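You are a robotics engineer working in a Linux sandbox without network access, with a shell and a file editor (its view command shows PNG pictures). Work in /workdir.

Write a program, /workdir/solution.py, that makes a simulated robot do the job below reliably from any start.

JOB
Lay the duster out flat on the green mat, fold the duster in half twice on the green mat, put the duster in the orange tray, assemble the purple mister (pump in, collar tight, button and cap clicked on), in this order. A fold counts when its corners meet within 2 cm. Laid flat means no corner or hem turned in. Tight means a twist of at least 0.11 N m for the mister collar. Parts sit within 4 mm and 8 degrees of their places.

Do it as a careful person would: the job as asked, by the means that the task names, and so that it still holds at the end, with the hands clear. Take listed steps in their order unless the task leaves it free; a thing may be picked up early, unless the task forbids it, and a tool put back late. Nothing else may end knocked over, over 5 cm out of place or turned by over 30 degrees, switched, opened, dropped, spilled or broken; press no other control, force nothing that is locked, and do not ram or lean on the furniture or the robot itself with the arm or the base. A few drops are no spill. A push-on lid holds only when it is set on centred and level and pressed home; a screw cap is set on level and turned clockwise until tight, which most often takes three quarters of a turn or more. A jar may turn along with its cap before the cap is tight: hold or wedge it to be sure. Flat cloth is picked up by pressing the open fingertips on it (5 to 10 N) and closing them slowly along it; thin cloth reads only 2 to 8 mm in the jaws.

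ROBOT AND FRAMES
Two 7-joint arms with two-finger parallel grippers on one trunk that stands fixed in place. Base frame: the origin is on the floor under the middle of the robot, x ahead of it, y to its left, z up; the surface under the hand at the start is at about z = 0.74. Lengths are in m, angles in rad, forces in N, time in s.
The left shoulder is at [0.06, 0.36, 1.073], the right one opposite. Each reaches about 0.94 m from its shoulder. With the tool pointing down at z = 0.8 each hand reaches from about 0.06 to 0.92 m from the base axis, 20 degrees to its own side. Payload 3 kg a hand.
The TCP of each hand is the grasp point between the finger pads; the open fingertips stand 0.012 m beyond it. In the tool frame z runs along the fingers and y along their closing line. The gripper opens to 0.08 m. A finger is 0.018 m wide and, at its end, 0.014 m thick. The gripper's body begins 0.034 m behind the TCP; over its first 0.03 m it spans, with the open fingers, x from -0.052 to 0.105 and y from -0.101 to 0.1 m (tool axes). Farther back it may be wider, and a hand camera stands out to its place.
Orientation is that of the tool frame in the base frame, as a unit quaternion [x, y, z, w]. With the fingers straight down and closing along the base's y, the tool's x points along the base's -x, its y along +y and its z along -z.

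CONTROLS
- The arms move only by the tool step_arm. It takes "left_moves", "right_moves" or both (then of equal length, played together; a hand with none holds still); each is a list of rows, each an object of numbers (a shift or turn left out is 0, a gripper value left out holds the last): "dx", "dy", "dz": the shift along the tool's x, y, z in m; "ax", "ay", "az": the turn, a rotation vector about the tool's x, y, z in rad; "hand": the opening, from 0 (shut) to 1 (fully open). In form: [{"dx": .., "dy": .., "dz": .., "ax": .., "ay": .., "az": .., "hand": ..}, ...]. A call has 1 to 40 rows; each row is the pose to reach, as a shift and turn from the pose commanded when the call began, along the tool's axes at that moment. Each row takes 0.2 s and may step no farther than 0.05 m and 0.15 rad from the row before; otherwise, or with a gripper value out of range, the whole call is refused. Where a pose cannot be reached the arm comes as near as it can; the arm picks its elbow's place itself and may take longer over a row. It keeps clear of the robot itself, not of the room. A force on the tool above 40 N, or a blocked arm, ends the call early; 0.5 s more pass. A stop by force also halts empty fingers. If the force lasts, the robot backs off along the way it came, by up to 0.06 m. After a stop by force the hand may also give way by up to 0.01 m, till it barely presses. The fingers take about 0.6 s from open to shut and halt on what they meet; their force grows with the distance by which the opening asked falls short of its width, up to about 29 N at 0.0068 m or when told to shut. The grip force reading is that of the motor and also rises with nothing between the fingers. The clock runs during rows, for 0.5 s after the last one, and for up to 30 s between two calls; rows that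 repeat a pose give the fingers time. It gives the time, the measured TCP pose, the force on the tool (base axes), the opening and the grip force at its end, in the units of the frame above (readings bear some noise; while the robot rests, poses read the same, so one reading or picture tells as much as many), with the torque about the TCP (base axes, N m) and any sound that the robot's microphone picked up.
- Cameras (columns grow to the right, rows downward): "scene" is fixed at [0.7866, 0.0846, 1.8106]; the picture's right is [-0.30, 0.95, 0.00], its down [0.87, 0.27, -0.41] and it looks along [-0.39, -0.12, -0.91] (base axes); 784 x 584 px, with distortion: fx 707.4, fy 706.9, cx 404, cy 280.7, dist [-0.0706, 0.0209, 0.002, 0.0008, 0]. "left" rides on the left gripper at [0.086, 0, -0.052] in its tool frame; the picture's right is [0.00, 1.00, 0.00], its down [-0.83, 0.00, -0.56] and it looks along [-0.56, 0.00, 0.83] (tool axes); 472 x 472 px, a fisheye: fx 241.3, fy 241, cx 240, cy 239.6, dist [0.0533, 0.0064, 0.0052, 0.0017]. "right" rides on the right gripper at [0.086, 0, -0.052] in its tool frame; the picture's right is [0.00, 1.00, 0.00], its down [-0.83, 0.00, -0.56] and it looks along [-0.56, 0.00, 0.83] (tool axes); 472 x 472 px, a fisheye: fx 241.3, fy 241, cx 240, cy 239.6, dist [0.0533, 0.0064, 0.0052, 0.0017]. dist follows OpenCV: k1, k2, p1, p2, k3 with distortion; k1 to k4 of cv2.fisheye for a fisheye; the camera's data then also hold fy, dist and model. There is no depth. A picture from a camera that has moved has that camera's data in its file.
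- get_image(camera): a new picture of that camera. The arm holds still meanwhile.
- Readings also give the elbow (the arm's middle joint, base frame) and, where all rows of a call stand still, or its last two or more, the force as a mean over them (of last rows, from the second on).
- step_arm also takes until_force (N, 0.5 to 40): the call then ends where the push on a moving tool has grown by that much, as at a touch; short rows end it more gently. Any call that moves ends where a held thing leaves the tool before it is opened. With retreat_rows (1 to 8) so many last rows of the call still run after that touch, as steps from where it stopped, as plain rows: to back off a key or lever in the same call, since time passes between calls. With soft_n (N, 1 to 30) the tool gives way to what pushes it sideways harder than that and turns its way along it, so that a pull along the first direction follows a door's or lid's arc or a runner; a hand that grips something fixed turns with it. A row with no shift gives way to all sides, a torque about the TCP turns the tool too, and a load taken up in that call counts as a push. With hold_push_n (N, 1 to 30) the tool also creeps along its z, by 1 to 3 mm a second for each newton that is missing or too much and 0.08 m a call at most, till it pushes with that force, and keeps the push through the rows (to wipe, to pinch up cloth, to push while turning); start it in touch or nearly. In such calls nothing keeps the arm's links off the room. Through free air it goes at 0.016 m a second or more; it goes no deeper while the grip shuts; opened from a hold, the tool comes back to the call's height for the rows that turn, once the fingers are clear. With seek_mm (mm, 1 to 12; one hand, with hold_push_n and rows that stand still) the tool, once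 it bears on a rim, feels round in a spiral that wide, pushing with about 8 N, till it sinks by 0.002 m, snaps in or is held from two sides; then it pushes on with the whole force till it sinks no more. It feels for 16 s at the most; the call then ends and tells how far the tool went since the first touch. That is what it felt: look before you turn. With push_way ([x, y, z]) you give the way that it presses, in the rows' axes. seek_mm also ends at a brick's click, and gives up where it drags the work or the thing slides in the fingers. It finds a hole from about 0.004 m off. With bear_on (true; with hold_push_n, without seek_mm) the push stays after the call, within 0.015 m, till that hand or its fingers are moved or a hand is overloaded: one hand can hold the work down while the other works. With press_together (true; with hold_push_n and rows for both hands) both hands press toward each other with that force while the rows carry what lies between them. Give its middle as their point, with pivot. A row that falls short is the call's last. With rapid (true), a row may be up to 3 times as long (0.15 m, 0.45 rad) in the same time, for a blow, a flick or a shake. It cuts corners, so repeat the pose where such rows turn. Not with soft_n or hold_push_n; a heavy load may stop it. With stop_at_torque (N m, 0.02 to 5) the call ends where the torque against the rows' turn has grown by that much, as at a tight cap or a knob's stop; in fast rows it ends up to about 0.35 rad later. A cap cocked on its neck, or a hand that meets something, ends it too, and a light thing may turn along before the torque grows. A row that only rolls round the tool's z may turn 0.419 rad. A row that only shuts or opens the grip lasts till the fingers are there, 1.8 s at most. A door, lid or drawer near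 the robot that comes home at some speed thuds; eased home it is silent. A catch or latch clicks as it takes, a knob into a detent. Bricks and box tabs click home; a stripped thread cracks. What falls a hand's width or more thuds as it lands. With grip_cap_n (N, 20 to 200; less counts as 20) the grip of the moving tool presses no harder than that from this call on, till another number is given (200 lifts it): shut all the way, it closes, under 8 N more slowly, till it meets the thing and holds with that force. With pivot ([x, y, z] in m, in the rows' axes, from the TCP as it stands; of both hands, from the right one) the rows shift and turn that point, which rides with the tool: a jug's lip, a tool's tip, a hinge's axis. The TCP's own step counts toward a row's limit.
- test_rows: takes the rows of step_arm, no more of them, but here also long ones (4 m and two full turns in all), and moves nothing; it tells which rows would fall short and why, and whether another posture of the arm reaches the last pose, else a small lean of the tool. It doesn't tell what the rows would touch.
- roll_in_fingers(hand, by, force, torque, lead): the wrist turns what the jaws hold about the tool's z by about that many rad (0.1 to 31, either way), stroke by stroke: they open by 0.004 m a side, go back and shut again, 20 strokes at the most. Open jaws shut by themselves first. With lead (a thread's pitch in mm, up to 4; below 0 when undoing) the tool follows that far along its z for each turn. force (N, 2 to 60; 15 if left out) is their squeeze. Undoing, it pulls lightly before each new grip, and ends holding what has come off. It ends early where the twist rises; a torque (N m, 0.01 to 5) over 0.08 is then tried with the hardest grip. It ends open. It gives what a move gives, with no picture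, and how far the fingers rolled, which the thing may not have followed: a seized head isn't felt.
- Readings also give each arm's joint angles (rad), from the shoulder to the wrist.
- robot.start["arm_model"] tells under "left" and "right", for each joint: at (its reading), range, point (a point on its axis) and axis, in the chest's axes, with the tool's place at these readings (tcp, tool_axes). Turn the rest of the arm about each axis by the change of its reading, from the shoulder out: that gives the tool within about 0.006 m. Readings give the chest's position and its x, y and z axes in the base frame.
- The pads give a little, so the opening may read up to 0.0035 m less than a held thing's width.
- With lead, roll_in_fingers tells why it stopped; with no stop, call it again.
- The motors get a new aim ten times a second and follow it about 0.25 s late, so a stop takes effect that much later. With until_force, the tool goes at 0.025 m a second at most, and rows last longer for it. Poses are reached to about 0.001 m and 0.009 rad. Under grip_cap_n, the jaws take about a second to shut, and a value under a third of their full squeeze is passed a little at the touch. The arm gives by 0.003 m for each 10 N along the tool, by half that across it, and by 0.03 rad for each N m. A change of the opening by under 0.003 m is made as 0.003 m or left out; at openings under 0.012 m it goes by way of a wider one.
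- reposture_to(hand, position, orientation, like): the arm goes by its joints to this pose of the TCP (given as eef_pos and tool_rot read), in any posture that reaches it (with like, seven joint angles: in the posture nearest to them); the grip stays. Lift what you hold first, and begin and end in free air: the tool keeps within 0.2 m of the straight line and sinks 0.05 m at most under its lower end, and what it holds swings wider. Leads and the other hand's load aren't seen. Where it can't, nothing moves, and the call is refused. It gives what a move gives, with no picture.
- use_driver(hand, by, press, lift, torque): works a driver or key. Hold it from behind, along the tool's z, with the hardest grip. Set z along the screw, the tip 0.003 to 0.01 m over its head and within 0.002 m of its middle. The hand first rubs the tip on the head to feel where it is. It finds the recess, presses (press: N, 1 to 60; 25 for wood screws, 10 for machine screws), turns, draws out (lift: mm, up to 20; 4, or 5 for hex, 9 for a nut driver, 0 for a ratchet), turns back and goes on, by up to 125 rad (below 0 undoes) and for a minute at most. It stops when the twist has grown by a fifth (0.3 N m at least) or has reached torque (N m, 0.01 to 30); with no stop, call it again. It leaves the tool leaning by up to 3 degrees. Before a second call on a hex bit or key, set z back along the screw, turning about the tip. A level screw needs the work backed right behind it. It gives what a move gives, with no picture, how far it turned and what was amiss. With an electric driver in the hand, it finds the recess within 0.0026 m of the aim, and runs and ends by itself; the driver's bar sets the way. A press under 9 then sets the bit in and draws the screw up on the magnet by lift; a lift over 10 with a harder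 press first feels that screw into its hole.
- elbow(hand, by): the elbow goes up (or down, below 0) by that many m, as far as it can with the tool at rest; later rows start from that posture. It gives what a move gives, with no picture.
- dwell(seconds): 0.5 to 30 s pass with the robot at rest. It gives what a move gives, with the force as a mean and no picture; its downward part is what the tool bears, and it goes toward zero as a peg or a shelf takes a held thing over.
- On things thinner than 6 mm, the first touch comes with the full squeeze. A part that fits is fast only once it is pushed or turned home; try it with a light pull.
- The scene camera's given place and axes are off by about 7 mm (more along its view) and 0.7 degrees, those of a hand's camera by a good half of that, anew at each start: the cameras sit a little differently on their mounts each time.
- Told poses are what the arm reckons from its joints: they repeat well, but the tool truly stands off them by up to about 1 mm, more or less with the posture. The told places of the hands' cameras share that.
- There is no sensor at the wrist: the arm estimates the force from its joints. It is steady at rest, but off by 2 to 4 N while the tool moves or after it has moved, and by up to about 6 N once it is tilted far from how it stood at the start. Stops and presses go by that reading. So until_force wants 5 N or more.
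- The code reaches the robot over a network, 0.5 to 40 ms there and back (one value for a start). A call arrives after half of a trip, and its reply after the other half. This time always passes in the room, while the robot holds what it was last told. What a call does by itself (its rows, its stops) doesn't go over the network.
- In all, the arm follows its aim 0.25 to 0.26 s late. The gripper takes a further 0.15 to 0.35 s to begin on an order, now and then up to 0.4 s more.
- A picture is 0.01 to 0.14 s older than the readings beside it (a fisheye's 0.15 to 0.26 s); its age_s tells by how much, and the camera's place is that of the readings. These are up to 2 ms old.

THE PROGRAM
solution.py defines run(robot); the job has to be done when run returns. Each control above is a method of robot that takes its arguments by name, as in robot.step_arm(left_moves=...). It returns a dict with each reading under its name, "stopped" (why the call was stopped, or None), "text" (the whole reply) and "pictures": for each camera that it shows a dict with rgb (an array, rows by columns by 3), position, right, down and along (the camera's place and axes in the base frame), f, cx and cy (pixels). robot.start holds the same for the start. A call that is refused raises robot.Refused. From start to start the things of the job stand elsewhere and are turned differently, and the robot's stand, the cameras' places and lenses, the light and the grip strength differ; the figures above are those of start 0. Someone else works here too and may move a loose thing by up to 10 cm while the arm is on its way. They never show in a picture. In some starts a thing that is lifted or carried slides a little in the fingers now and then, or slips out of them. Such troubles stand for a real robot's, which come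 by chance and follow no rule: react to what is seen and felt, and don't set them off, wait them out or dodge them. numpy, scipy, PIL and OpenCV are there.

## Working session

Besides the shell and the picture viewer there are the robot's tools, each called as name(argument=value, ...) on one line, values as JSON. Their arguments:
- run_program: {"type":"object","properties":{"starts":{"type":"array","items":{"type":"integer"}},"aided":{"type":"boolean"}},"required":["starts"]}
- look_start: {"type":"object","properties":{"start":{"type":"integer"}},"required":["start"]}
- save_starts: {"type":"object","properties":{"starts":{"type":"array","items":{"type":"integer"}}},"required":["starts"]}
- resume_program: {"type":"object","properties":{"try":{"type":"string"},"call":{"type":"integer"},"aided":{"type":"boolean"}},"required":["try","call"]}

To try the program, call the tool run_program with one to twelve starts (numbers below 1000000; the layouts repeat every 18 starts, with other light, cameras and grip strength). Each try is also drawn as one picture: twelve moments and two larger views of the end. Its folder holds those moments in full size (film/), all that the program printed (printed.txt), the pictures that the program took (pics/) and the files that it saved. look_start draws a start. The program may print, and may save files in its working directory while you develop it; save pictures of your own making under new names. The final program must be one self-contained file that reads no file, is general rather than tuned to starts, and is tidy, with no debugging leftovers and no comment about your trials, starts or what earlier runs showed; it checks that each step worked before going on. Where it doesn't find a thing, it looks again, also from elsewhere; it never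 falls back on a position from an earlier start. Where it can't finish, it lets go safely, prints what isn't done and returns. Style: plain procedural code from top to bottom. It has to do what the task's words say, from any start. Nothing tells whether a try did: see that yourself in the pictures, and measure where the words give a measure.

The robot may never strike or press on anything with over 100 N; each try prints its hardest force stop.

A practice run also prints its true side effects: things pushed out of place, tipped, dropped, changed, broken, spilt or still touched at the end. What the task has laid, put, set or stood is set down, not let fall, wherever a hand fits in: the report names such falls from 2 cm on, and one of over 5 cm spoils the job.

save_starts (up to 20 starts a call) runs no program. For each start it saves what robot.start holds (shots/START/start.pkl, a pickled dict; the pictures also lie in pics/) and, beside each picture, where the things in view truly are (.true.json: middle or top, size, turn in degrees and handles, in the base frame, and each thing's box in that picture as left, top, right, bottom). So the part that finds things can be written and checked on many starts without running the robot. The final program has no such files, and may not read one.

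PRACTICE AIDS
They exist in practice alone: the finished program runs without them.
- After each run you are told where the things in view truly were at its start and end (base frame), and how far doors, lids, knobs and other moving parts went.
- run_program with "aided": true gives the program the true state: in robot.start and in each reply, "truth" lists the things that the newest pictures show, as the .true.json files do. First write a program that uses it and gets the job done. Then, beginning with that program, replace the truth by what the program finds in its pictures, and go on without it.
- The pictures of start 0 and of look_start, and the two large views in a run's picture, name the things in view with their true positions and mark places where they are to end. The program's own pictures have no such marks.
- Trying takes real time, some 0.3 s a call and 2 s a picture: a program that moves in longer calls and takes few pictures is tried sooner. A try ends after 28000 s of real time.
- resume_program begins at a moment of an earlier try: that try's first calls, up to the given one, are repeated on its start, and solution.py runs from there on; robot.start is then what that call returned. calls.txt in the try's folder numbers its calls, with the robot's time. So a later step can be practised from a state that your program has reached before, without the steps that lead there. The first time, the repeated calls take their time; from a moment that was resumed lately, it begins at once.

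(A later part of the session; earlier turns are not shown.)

View /workdir/v/a.png

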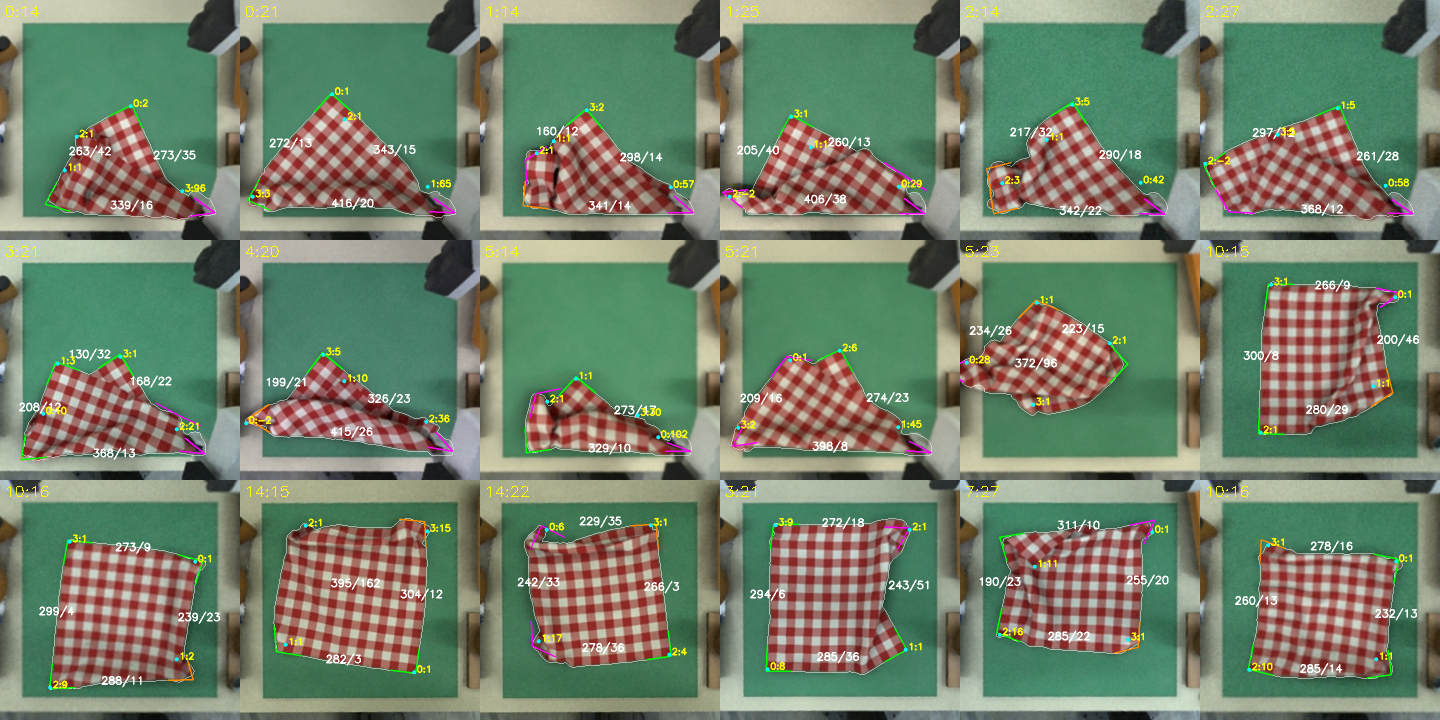

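```bash
cd /workdir && ls && ls src dev && wc -l src/*.py
```

```text
dev
pics
runs
shots
solution.py
src
start0
v
dev:
base.py
build.py
cam.py
devhead.py
e1.py
e10.py
e11.py
e12.py
e13.py
e14.py
e2.py
e3.py
e4.py
e5.py
e6.py
e7.py
e8.py
e9.py
k1.py
k2.py
lg.sh
mont.py
off.py
own.py
raw.py
sumc.py
t1.py
t2.py
tops.py
x.py

src:
10_motion.py
15_hand.py
20_camera.py
30_mat.py
40_cloth_see.py
50_cloth_move.py
  230 src/10_motion.py
   31 src/15_hand.py
  126 src/20_camera.py
   98 src/30_mat.py
   75 src/40_cloth_see.py
  245 src/50_cloth_move.py
  805 total
```

```bash
cd /workdir && cat src/00*.py src/10_motion.py src/15_hand.py
```

```text
import cv2
import numpy as np
from scipy import ndimage
from scipy.optimize import least_squares
from scipy.spatial.transform import Rotation

cv2.setNumThreads(1)

TABLE = 0.74
TIP = 0.012                     # the fingertips stand this far beyond the TCP
FULL_OPEN = 0.08
HANDS = ("left", "right")
SIDE = {"left": 1.0, "right": -1.0}
SHOULDER = {"left": np.array([0.06, 0.36, 1.073]), "right": np.array([0.06, -0.36, 1.073])}
DOWN = np.diag([-1.0, 1.0, -1.0])
UP = np.array([0.0, 0.0, 1.0])

now = {}                        # the robot, its latest readings and what has been measured so far


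# ---------------------------------------------------------------- poses
# A pose is [x, y, z, yaw, lean_x, lean_y]: the tool points down, is turned by yaw about the vertical
# (its camera then lies toward yaw + pi) and is leaned by a level rotation vector.

def unit(v):
    v = np.asarray(v, float)
    return v / (np.linalg.norm(v) + 1e-12)


def heading(angle):
    return np.array([np.cos(angle), np.sin(angle)])


def bearing(v):
    return float(np.arctan2(v[1], v[0]))


def wrap(angle):
    return (angle + np.pi) % (2 * np.pi) - np.pi


def turned(vector):
    return Rotation.from_rotvec(vector).as_matrix()


def pose(xy, z, yaw, pitch=0.0, roll=0.0):
    """A positive pitch raises the hand's camera."""
    lean = pitch * heading(yaw + np.pi / 2) - roll * heading(yaw)
    return np.array([xy[0], xy[1], z, yaw, lean[0], lean[1]])


def shifted(q, by):
    return q + np.r_[by, np.zeros(6 - len(by))]


def axes(q):
    return turned([q[4], q[5], 0.0]) @ turned([0.0, 0.0, q[3]]) @ DOWN


def middle_yaw(hand, q):
    """The yaw at which the last joint is in the middle of its range."""
    wrist = q[:3] - 0.207 * axes(q)[:, 2]
    return bearing(wrist - SHOULDER[hand]) - SIDE[hand] * 0.9


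def unwound(hand, q):
    """The same pose with the yaw counted so that the wrist can turn to it."""
    middle = middle_yaw(hand, q)
    return np.r_[q[:3], middle + wrap(q[3] - middle), q[4:]]


def pose_of(hand, point, matrix):
    swing = np.cross(-UP, matrix[:, 2])
    lean = unit(swing) * np.arctan2(np.linalg.norm(swing), -matrix[2, 2])
    upright = turned(-lean) @ matrix @ DOWN
    return unwound(hand, np.r_[point, bearing(upright[:, 0]), lean[:2]])


def tool(hand):
    return pose_of(hand, np.array(now[hand + "_eef_pos"]), Rotation.from_quat(now[hand + "_tool_rot"]).as_matrix())


def stretch(hand, q):
    """The distance from the shoulder to the wrist."""
    along = axes(q)[:, 2]
    back = SHOULDER[hand] - (q[:3] - 0.207 * along)
    return float(np.linalg.norm(back - 0.088 * unit(back - along * (back @ along))))


def can_reach(hand, q):
    return 0.24 < stretch(hand, q) < 0.705 and abs(wrap(q[3] - middle_yaw(hand, q))) < 2.35


def leaned_to_reach(hand, q):
    """The pose, with the fingers leaning outward as far as the arm needs to get there."""
    out = unit((q[:3] - SHOULDER[hand])[:2])
    for lean in np.arange(0.0, 1.1, 0.02):
        trial = shifted(q, [0, 0, 0, 0, lean * out[1], -lean * out[0]])
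        if stretch(hand, trial) < 0.69:
            break
    return trial


def arm_frames(hand, joints):
    """A point on each joint's axis, these axes, and the tool's place and axes."""
    model = now["arm_model"][hand]
    matrix, shift = np.array(now["chest axes"], float).T, np.array(now["chest position"], float)
    points, spins = np.array(model["point"]), np.array(model["axis"])
    steps = turned(spins * (joints - model["at"])[:, None])
    for i, step in enumerate(steps):
        point = points[i].copy()
        points[i], spins[i] = shift + matrix @ point, matrix @ spins[i]
        shift, matrix = shift + matrix @ (point - step @ point), matrix @ step
    return points, spins, shift + matrix @ model["tcp"], matrix @ np.array(model["tool_axes"]).T


def posture(hand, q):
    """Joint angles for the pose, with the elbow up and no joint near its end; None if there are none."""
    low, high = np.array(now["arm_model"][hand]["range"]).T
    joints = np.array([0.5, 0.1, 0.0, 2.0, 0.0, 1.05, -0.4])
    start = pose_of(hand, *arm_frames(hand, joints)[2:])
    for share in np.r_[np.linspace(0.07, 1.0, 14), np.ones(26)]:
        aim = start + (unwound(hand, q) - start) * share
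        points, spins, place, matrix = arm_frames(hand, joints)
        error = np.r_[aim[:3] - place, Rotation.from_matrix(axes(aim) @ matrix.T).as_rotvec()]
        jacobian = np.r_[np.cross(spins, place - points).T, spins.T]
        inverse = jacobian.T @ np.linalg.inv(jacobian @ jacobian.T + 2e-4 * np.eye(6))
        spare = np.linalg.svd(jacobian)[2][-1]
        pull = -0.5 * ((2 * joints - low - high) / (high - low)) ** 9 - 0.3 * joints * [0, 0, 1, 0, 0, 0, 0]
        change = inverse @ error + spare * (spare @ pull)
        joints = np.clip(joints + change / max(1.0, 2 * np.abs(change).max()), low + 0.04, high - 0.04)
    return joints if np.linalg.norm(error[:3]) < 0.002 and np.linalg.norm(error[3:]) < 0.01 else None


# ---------------------------------------------------------------- moving

def order(control, **arguments):
    started = time.time()  #dev
    reply = getattr(now["robot"], control)(**arguments)
    now.update({name: value for name, value in reply.items() if name != "pictures"})
    log_call(control, arguments, reply, started)  #dev
    return reply


def opening(hand):
    return now[hand + "_gripper_width"]


def row_to(start, goal, width=None):
    back = axes(start).T
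    change = np.r_[back @ (goal[:3] - start[:3]), Rotation.from_matrix(back @ axes(goal)).as_rotvec()]
    row = dict(zip(("dx", "dy", "dz", "ax", "ay", "az"), map(float, change)))
    if width is not None:
        row["hand"] = float(np.clip(width / FULL_OPEN, 0.0, 1.0))
    return row


def follow(paths, step=0.08, turn=0.3, widths=None, rest=0, **options):
    """Move the hands together through their lists of poses. Returns why they were stopped, or None."""
    widths = widths or {}
    last = {hand: tool(hand) for hand in paths}
    track = []
    for goals in zip(*paths.values()):
        goals = dict(zip(paths, goals))
        count = max(max(np.linalg.norm((goals[h] - last[h])[:3]) / step, np.linalg.norm((goals[h] - last[h])[3:]) / turn)
                    for h in paths)
        count = max(1, int(np.ceil(count - 0.02)))
        track += [{h: last[h] + (goals[h] - last[h]) * (i + 1) / count for h in paths} for i in range(count)]
        last = goals
    track += [last] * rest
    if step > 0.048 or turn > 0.145:
        options["rapid"] = True
    while track:
        start = {hand: tool(hand) for hand in paths}
        count = 1
        while count < min(40, len(track)) and all(np.linalg.norm((track[count][h] - start[h])[3:]) < 3.0 for h in paths):
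            count += 1
        rows = {h + "_moves": [row_to(start[h], goals[h], widths.get(h)) for goals in track[:count]] for h in paths}
        aim, track = track[count - 1], track[count:]
        if order("step_arm", **rows, **options)["stopped"]:
            return now["stopped"]
        if any(np.linalg.norm(gap[:3]) > 0.02 or np.linalg.norm(gap[3:]) > 0.1 for gap in (tool(h) - aim[h] for h in paths)):
            return "out of reach"
    return None


def move(hand, *goals, width=None, **options):
    return follow({hand: list(goals)}, widths={hand: width}, **options)


def creep(hand, *goals, step=0.03, **options):
    return move(hand, *goals, step=step, turn=0.14, **options)


def set_jaws(widths, rows=1, **options):
    moves = {hand + "_moves": [{"hand": float(np.clip(width / FULL_OPEN, 0.0, 1.0))}] * rows for hand, width in widths.items()}
    return order("step_arm", **moves, **options)


def swing(hand, q):
    """Go to a pose through free air, and into a good posture for it."""
    joints = posture(hand, q)
    try:
        if joints is not None:
            return order("reposture_to", hand=hand, position=q[:3].tolist(), like=joints.tolist(),
                         orientation=Rotation.from_matrix(axes(q)).as_quat().tolist())["stopped"]
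    except now["robot"].Refused as error:
        log("REFUSED", hand, q.round(3), joints.round(2), error)  #dev
        pass
    log("NO POSTURE", hand, q.round(3), joints)  #dev
    return move(hand, unwound(hand, q))


def raised(hand, q, height):
    return leaned_to_reach(hand, np.r_[q[:2], height, q[3:]]) if q[2] < height - 0.005 else q


def travel(goals, height=0.98, widths=None, **options):
    """Up to a safe height, across, and down to the goals."""
    low = {hand: [raised(hand, tool(hand), height)] for hand in goals if tool(hand)[2] < height - 0.005}
    stop = follow(low) if low else None
    for hand, goal in goals.items():
        stop = stop or swing(hand, raised(hand, goal, height))
    return stop or follow({hand: [unwound(hand, goal)] for hand, goal in goals.items()}, widths=widths, **options)


def parking(hand):
    return pose([0.40, SIDE[hand] * 0.42 + now.get("mat", [0.0, 0.1])[1]], 1.08, 0.0)


# ---------------------------------------------------------------- the hand's shape, in the tool frame

def block(x, y, z):
    lines = [np.linspace(low, high, int(np.ceil((high - low) / 0.009)) + 1) for low, high in (x, y, z)]
    grid = np.stack(np.meshgrid(*lines, indexing="ij"), -1)
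    shell = np.ones(grid.shape[:3], bool)
    shell[1:-1, 1:-1, 1:-1] = False
    return grid[shell]


BODY = np.concatenate([block((-0.021, 0.021), (-0.102, 0.102), (-0.07, -0.034)),
                       block((-0.032, 0.032), (-0.102, 0.102), (-0.105, -0.07)),
                       block((-0.053, -0.028), (-0.017, 0.017), (-0.078, -0.038)),
                       block((0.073, 0.109), (-0.016, 0.016), (-0.08, -0.044)),
                       block((0.03, 0.073), (-0.012, 0.012), (-0.1, -0.06)),
                       block((-0.045, 0.045), (-0.045, 0.045), (-0.2, -0.105)),
                       block((-0.07, -0.03), (-0.07, -0.03), (-0.14, -0.1))])
FINGER = np.array([[x, share * np.interp(z, [-0.034, 0.0, TIP], [0.026, 0.016, 0.014]), z]
                   for x in (-0.0095, -0.003, 0.003, 0.0095) for share in (0.0, 0.33, 0.67, 1.0)
                   for z in np.linspace(-0.034, TIP, 9)])


def body_points(q):
    return q[:3] + BODY @ axes(q).T


def finger_points(q, width):
    one = FINGER + [0.0, width / 2, 0.0]
    return q[:3] + np.concatenate([one, one * [1, -1, 1]]) @ axes(q).T

cat: 'src/00*.py': No such file or directory
```

```bash
cd /workdir && cat src/20_camera.py src/30_mat.py src/40_cloth_see.py
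```

```text
# ---------------------------------------------------------------- cameras

def picture(camera):
    shot = dict(order("get_image", camera=camera)["pictures"][camera], camera=camera)
    if camera in HANDS:
        shot["opening"] = opening(camera)
        shot["tool"] = tool(camera)
    keep_picture(shot)  #dev
    return shot


def viewpoint(shot, mount=None):
    """The camera's place and its axes (as rows), with the measured error of its mount taken out."""
    if mount is None:
        mount = now.get("mount", {}).get(shot["camera"], np.zeros(6))
    u, _, v = np.linalg.svd(np.array([shot["right"], shot["down"], shot["along"]], float))
    return shot["position"] + mount[:3] @ u @ v, turned(mount[3:]) @ u @ v


def fisheye_angle(angle, k):
    square = angle * angle
    return angle * (1 + square * (k[0] + square * (k[1] + square * (k[2] + square * k[3]))))


def project(shot, points, mount=None):
    place, rows = viewpoint(shot, mount)
    local = (np.asarray(points, float) - place) @ rows.T
    radius = np.hypot(local[..., 0], local[..., 1]) + 1e-12
    scale = fisheye_angle(np.arctan2(radius, local[..., 2]), shot["dist"]) / radius
    return np.stack([shot["f"] * scale * local[..., 0] + shot["cx"], shot["fy"] * scale * local[..., 1] + shot["cy"]], -1)


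def rays(shot, pixels, mount=None):
    flat = (np.asarray(pixels, float) - [shot["cx"], shot["cy"]]) / [shot["f"], shot["fy"]]
    radius = np.linalg.norm(flat, axis=-1) + 1e-12
    table = np.linspace(0.0, 1.6, 400)
    angle = np.interp(radius, fisheye_angle(table, shot["dist"]), table)
    local = np.concatenate([flat * (np.sin(angle) / radius)[..., None], np.cos(angle)[..., None]], -1)
    return local @ viewpoint(shot, mount)[1]


def on_level(shot, pixels, z, mount=None):
    place, way = viewpoint(shot, mount)[0], rays(shot, pixels, mount)
    return place + way * ((z - place[2]) / np.minimum(way[..., 2], -1e-3))[..., None]


def in_sight(shot, pixels):
    """Which pixels lie inside the lens's circle and are not covered by the hand's own body or fingers."""
    x, y = (pixels[..., 0] - shot["cx"]), (pixels[..., 1] - shot["cy"])
    size = shot["rgb"].shape
    inside = (np.abs(pixels - [size[1] / 2, size[0] / 2]) < np.array([size[1], size[0]]) / 2 - 3).all(-1)
    x, y = x / shot["f"], y / shot["fy"]
    gap = 8.6 * shot["opening"] / 2
    finger = (y > 0.21) & (np.abs(x) > gap - 0.06) & (np.abs(x) < gap + 0.22 + 0.85 * (y - 0.21))
    return inside & (np.hypot(x, y) < 1.12) & (y < 0.62 - 0.16 * x * x) & ~finger


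def sample(image, pixels):
    flat = np.asarray(pixels, np.float32).reshape(-1, pixels.shape[-2], 2)
    values = cv2.remap(image, flat[..., 0], flat[..., 1], cv2.INTER_LINEAR, borderMode=cv2.BORDER_REPLICATE)
    return values.reshape(pixels.shape[:-1] + image.shape[2:])


def top_view(shot, centre, half, z, cell=0.001):
    """The picture laid out on a level: rows run along x and columns along y."""
    line = np.arange(-half + cell / 2, half, cell)
    x, y = np.meshgrid(centre[0] + line, centre[1] + line, indexing="ij")
    pixels = project(shot, np.stack([x, y, np.full_like(x, z)], -1))
    return {"rgb": sample(shot["rgb"].astype(np.float32), pixels), "seen": in_sight(shot, pixels),
            "origin": np.array([x[0, 0], y[0, 0]]), "cell": cell}


def to_world(view, cells):
    """From (column, row) of a top view to (x, y)."""
    return view["origin"] + np.asarray(cells, float)[..., ::-1] * view["cell"]


def to_cells(view, points):
    return ((np.asarray(points, float)[..., :2] - view["origin"]) / view["cell"])[..., ::-1]


def tints(rgb, blur=1.0):
    """Redness and blueness against green, and brightness, all as logarithms."""
    logs = np.log(cv2.GaussianBlur(rgb.astype(np.float32), (0, 0), blur) + 4.0)
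    return logs[..., 0] - logs[..., 1], logs[..., 2] - logs[..., 1], logs.mean(-1)


def disc(radius):
    return cv2.getStructuringElement(cv2.MORPH_ELLIPSE, (2 * radius + 1, 2 * radius + 1))


def opened(mask, radius):
    return cv2.morphologyEx(mask.astype(np.uint8), cv2.MORPH_OPEN, disc(radius)) > 0


def closed(mask, radius):
    return cv2.morphologyEx(mask.astype(np.uint8), cv2.MORPH_CLOSE, disc(radius)) > 0


def grown(mask, radius):
    return cv2.dilate(mask.astype(np.uint8), disc(radius)) > 0


def patches(mask, least=1):
    """The connected parts of a mask, the largest first."""
    count, labels, stats, _ = cv2.connectedComponentsWithStats(mask.astype(np.uint8))
    ranked = sorted(range(1, count), key=lambda i: -stats[i, cv2.CC_STAT_AREA])
    return [labels == i for i in ranked[:12] if stats[i, cv2.CC_STAT_AREA] >= least]


def outline(mask):
    found = cv2.findContours(mask.astype(np.uint8), cv2.RETR_EXTERNAL, cv2.CHAIN_APPROX_NONE)[0]
    return max(found, key=len)[:, 0].astype(np.float32)


def view_pose(hand, xy, height, yaw=0.0, pitch=0.35, ahead=0.0):
    """The pose that puts the hand's camera at this height, over xy or so far short of it."""
    q = pose(np.asarray(xy)[:2] - ahead * heading(yaw), height, yaw, pitch)
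    return leaned_to_reach(hand, shifted(q, -axes(q) @ [0.086, 0.0, -0.052]))


def look_from(hand, q):
    travel({hand: q}, widths={hand: FULL_OPEN}, rest=1)
    return picture(hand)


# ---------------------------------------------------------------- the mat, and the cameras' mounts
# The mat is [x, y, yaw, half its side].

MAT_TOP = TABLE + 0.003
MAT_HALF = 0.195


def rough_mat(shots):
    green = None
    for shot in shots:
        view = top_view(shot, [0.6, 0.1], 0.6, MAT_TOP, 0.004)
        red, blue, _ = tints(view["rgb"])
        mask = opened((red < -0.35) & (blue < 0.02) & (blue > red) & view["seen"], 2)
        green = mask if green is None else green | mask
    for patch in patches(green, 2000):
        box = to_world(view, cv2.boxPoints(cv2.minAreaRect(outline(patch))))
        sides = np.linalg.norm(box - np.roll(box, 1, 0), axis=1)
        if np.abs(sides - 2 * MAT_HALF).max() < 0.05:
            return np.r_[box.mean(0), wrap(4 * bearing(box[1] - box[0])) / 4, MAT_HALF]
    return None


def mat_edge_pixels(shot, mat, mount, reach):
    """Where green gives way to the table in the picture: a list of pixels for each side of the mat."""
    found = []
    steps = np.linspace(-reach, reach, int(4 * reach) + 1)
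    image = shot["rgb"].astype(np.float32)
    for side in range(4):
        out = heading(mat[2] + side * np.pi / 2)
        line = mat[:2] + mat[3] * out + np.outer(np.linspace(-0.17, 0.17, 50), [-out[1], out[0]])
        middle, beyond, beside = (project(shot, np.c_[line + by, np.full(len(line), MAT_TOP)], mount)
                                  for by in (0.0, 0.002 * out, 0.002 * np.array([-out[1], out[0]])))
        along = (beside - middle) / np.linalg.norm(beside - middle, axis=1, keepdims=True)
        across = along[:, ::-1] * [1, -1]
        across *= np.sign((across * (beyond - middle)).sum(1))[:, None]
        probes = middle[:, None] + steps[None, :, None] * across[:, None]
        colours = sum(sample(image, probes + k * along[:, None]) for k in (-1.5, 0.0, 1.5)) / 3
        inner, outer = colours[:, :3].mean(1) + 4, colours[:, -3:].mean(1) + 4
        share = ((colours + 4 - inner[:, None]) * (outer - inner)[:, None]).sum(2) / (((outer - inner) ** 2).sum(1)[:, None] + 1)
        good = in_sight(shot, probes).all(1) & (inner[:, 0] < 0.75 * inner[:, 1]) & (outer[:, 0] > 1.5 * inner[:, 0])
        good &= (np.abs(np.log(outer[:, 0] / outer[:, 1])) < 0.2) & (np.abs(np.diff(share > 0.5, axis=1)).sum(1) == 1)
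        pixels = []
        for i in np.flatnonzero(good):
            k = int(np.argmax(share[i] > 0.5))
            pixels.append(middle[i] + across[i] * np.interp(0.5, share[i, k - 1:k + 1], steps[k - 1:k + 1]) if k else middle[i])
        found.append(np.reshape(pixels, (-1, 2)))
    return found


def fit_mat_and_mounts(shots, mat):
    """The mat's edges, seen from several poses, tell where it lies and how each camera truly sits on its hand."""
    def mount_of(values, shot):
        return values[4:10] if shot["camera"] == "left" else values[10:16]

    def misses(values):
        parts = [values[4:] / np.tile([0.004] * 3 + [0.007] * 3, 2), [(values[3] - MAT_HALF) / 0.001]]
        for shot, sides in zip(shots, edges):
            for side, pixels in enumerate(sides):
                if len(pixels):
                    out = heading(values[2] + side * np.pi / 2)
                    outside = (shot["position"][:2] - mat[:2]) @ out > MAT_HALF
                    points = on_level(shot, pixels, TABLE if outside else MAT_TOP, mount_of(values, shot))
                    sight = points - shot["position"]
                    slant = np.hypot(sight[:, :2] @ out, sight[:, 2]) / np.abs(sight[:, 2])
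                    parts.append(((points[:, :2] - values[:2]) @ out - values[3]) / (0.003 * slant * np.linalg.norm(sight, axis=1)))
        return np.concatenate(parts)

    values = np.r_[mat, np.zeros(12)]
    for reach in (18, 8, 4):
        edges = [mat_edge_pixels(shot, values[:4], mount_of(values, shot), reach) for shot in shots]
        fit = least_squares(misses, values, loss="soft_l1", x_scale=0.005, max_nfev=12)
        values = fit.x
    log("mat", values[:4].round(4), "mounts", values[4:10].round(4), values[10:].round(4), "points", [sum(map(len, e)) for e in edges], "rms", np.sqrt(np.mean(fit.fun ** 2)).round(2))  #dev
    now["mat"] = values[:4]
    now["mount"] = {"left": values[4:10], "right": values[10:]}


def find_mat(start):
    shots = [dict(start["pictures"][hand], camera=hand, opening=opening(hand)) for hand in HANDS]
    for spot in ([0.55, 0.12], [0.65, 0.25], [0.5, -0.05], None):
        mat = rough_mat(shots)
        if mat is not None or spot is None:
            break
        travel({"right": parking("right")})
        shots = [look_from("left", view_pose("left", spot, 1.2))]
    if mat is None:
        return False
    now["mat"] = mat
    shots = []
    for hand, other in (("right", "left"), ("left", "right")):
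        travel({other: parking(other)})
        near = mat[:2] + ([-0.08, -0.08] if hand == "right" else [-0.03, 0.0])
        for height, yaw, pitch in ((0.99, 2.6, 0.45), (1.12, 1.4, 0.1), (0.95, 0.7, 0.6), (1.15, 0.0, 0.3)):
            shots.append(look_from(hand, view_pose(hand, near, height, -SIDE[hand] * yaw, pitch)))
    fit_mat_and_mounts(shots, mat)
    return True


# ---------------------------------------------------------------- seeing the duster

def on_mat(points, margin=0.0):
    mat = now["mat"]
    offset = np.asarray(points)[..., :2] - mat[:2]
    return np.maximum(np.abs(offset @ heading(mat[2])), np.abs(offset @ heading(mat[2] + np.pi / 2))) < mat[3] - margin


def cell_places(view):
    return to_world(view, np.stack(np.meshgrid(*map(np.arange, view["seen"].shape[::-1])), -1))


def cloth_view(shot, centre=None, z=MAT_TOP + 0.002):
    """A top view with the duster's mask, or None where it isn't to be seen."""
    view = top_view(shot, now["mat"][:2] if centre is None else centre, 0.29, z)
    red, blue, light = tints(view["rgb"])
    mat = on_mat(cell_places(view), 0.004) & view["seen"]
    green = mat & (red < -0.35)
    bare = np.median(red[green]) if green.sum() > 500 else -0.65
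    dyed = opened((red > 0.3) & (blue > -0.2) & (blue < 0.25) & view["seen"], 1)
    woven = closed(dyed, 14)
    mask = opened(np.where(mat, (red > 0.55 * bare) & (blue < 0.3) & grown(dyed, 24), woven), 2)
    found = [p for p in patches(mask, 3000) if (p & dyed).sum() > 0.35 * p.sum()]
    if not found:
        return None
    view.update(mask=ndimage.binary_fill_holes(found[0]), red=red, light=light)
    return view


def cloth_rim(view):
    """The outline, counter-clockwise, with a point every millimetre."""
    rim = to_world(view, ndimage.gaussian_filter1d(outline(view["mask"]), 2.0, axis=0, mode="wrap"))
    rim = rim if cv2.contourArea(rim.astype(np.float32), True) > 0 else rim[::-1]
    run = np.r_[0.0, np.cumsum(np.linalg.norm(np.diff(rim, axis=0), axis=1))]
    return np.stack([np.interp(np.arange(0.0, run[-1], 0.001), run, rim[:, k]) for k in (0, 1)], 1)


def cloth_tips(view):
    """The outline's tips, counter-clockwise: where their two edges would meet, the ways along these, and the outline to the next tip."""
    rim = cloth_rim(view)
    ahead, behind = np.roll(rim, -35, 0) - rim, np.roll(rim, 35, 0) - rim
    angles = (np.arctan2(behind[:, 1], behind[:, 0]) - np.arctan2(ahead[:, 1], ahead[:, 0])) % (2 * np.pi)
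    found = np.flatnonzero((angles == ndimage.minimum_filter1d(angles, 70, mode="wrap")) & (angles < 2.25))
    tips = []
    for index, following in zip(found, np.r_[found[1:], found[:1] + len(rim)]):
        runs = [rim[(index + way * np.arange(14, 72)) % len(rim)] for way in (1, -1)]
        ways = [np.linalg.svd(run - run.mean(0), full_matrices=False)[2][0] for run in runs]
        ways = [way * np.sign(way @ (run[-1] - run[0])) for way, run in zip(ways, runs)]
        steps = np.linalg.lstsq(np.c_[ways[0], -ways[1]], runs[1].mean(0) - runs[0].mean(0), rcond=None)[0]
        meeting = runs[0].mean(0) + steps[0] * ways[0]
        blunt = np.linalg.norm(meeting - rim[index])
        tips.append({"at": meeting if blunt < 0.02 else rim[index], "ahead": ways[0], "behind": ways[1], "blunt": blunt,
                     "angle": (bearing(ways[1]) - bearing(ways[0])) % (2 * np.pi), "edge": rim[np.arange(index, following) % len(rim)]})
    return tips


def is_corner(tip, leeway=1.0):
    return abs(tip["angle"] - np.pi / 2) < 0.3 * leeway and tip["blunt"] < 0.012 * leeway


def cloth_edges(view):
    """The edges from tip to tip: both tips, the length, how far the outline strays from it, and the way into the cloth."""
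    tips = cloth_tips(view)
    edges = []
    for first, second in zip(tips, tips[1:] + tips[:1]):
        inward = bearing(second["at"] - first["at"]) + np.pi / 2
        edges.append({"tips": (first, second), "length": np.linalg.norm(second["at"] - first["at"]), "inward": wrap(inward),
                      "stray": np.abs((first["edge"] - first["at"]) @ heading(inward)).max()})
    return edges


def cloth_area(view):
    return view["mask"].sum() * view["cell"] ** 2
```

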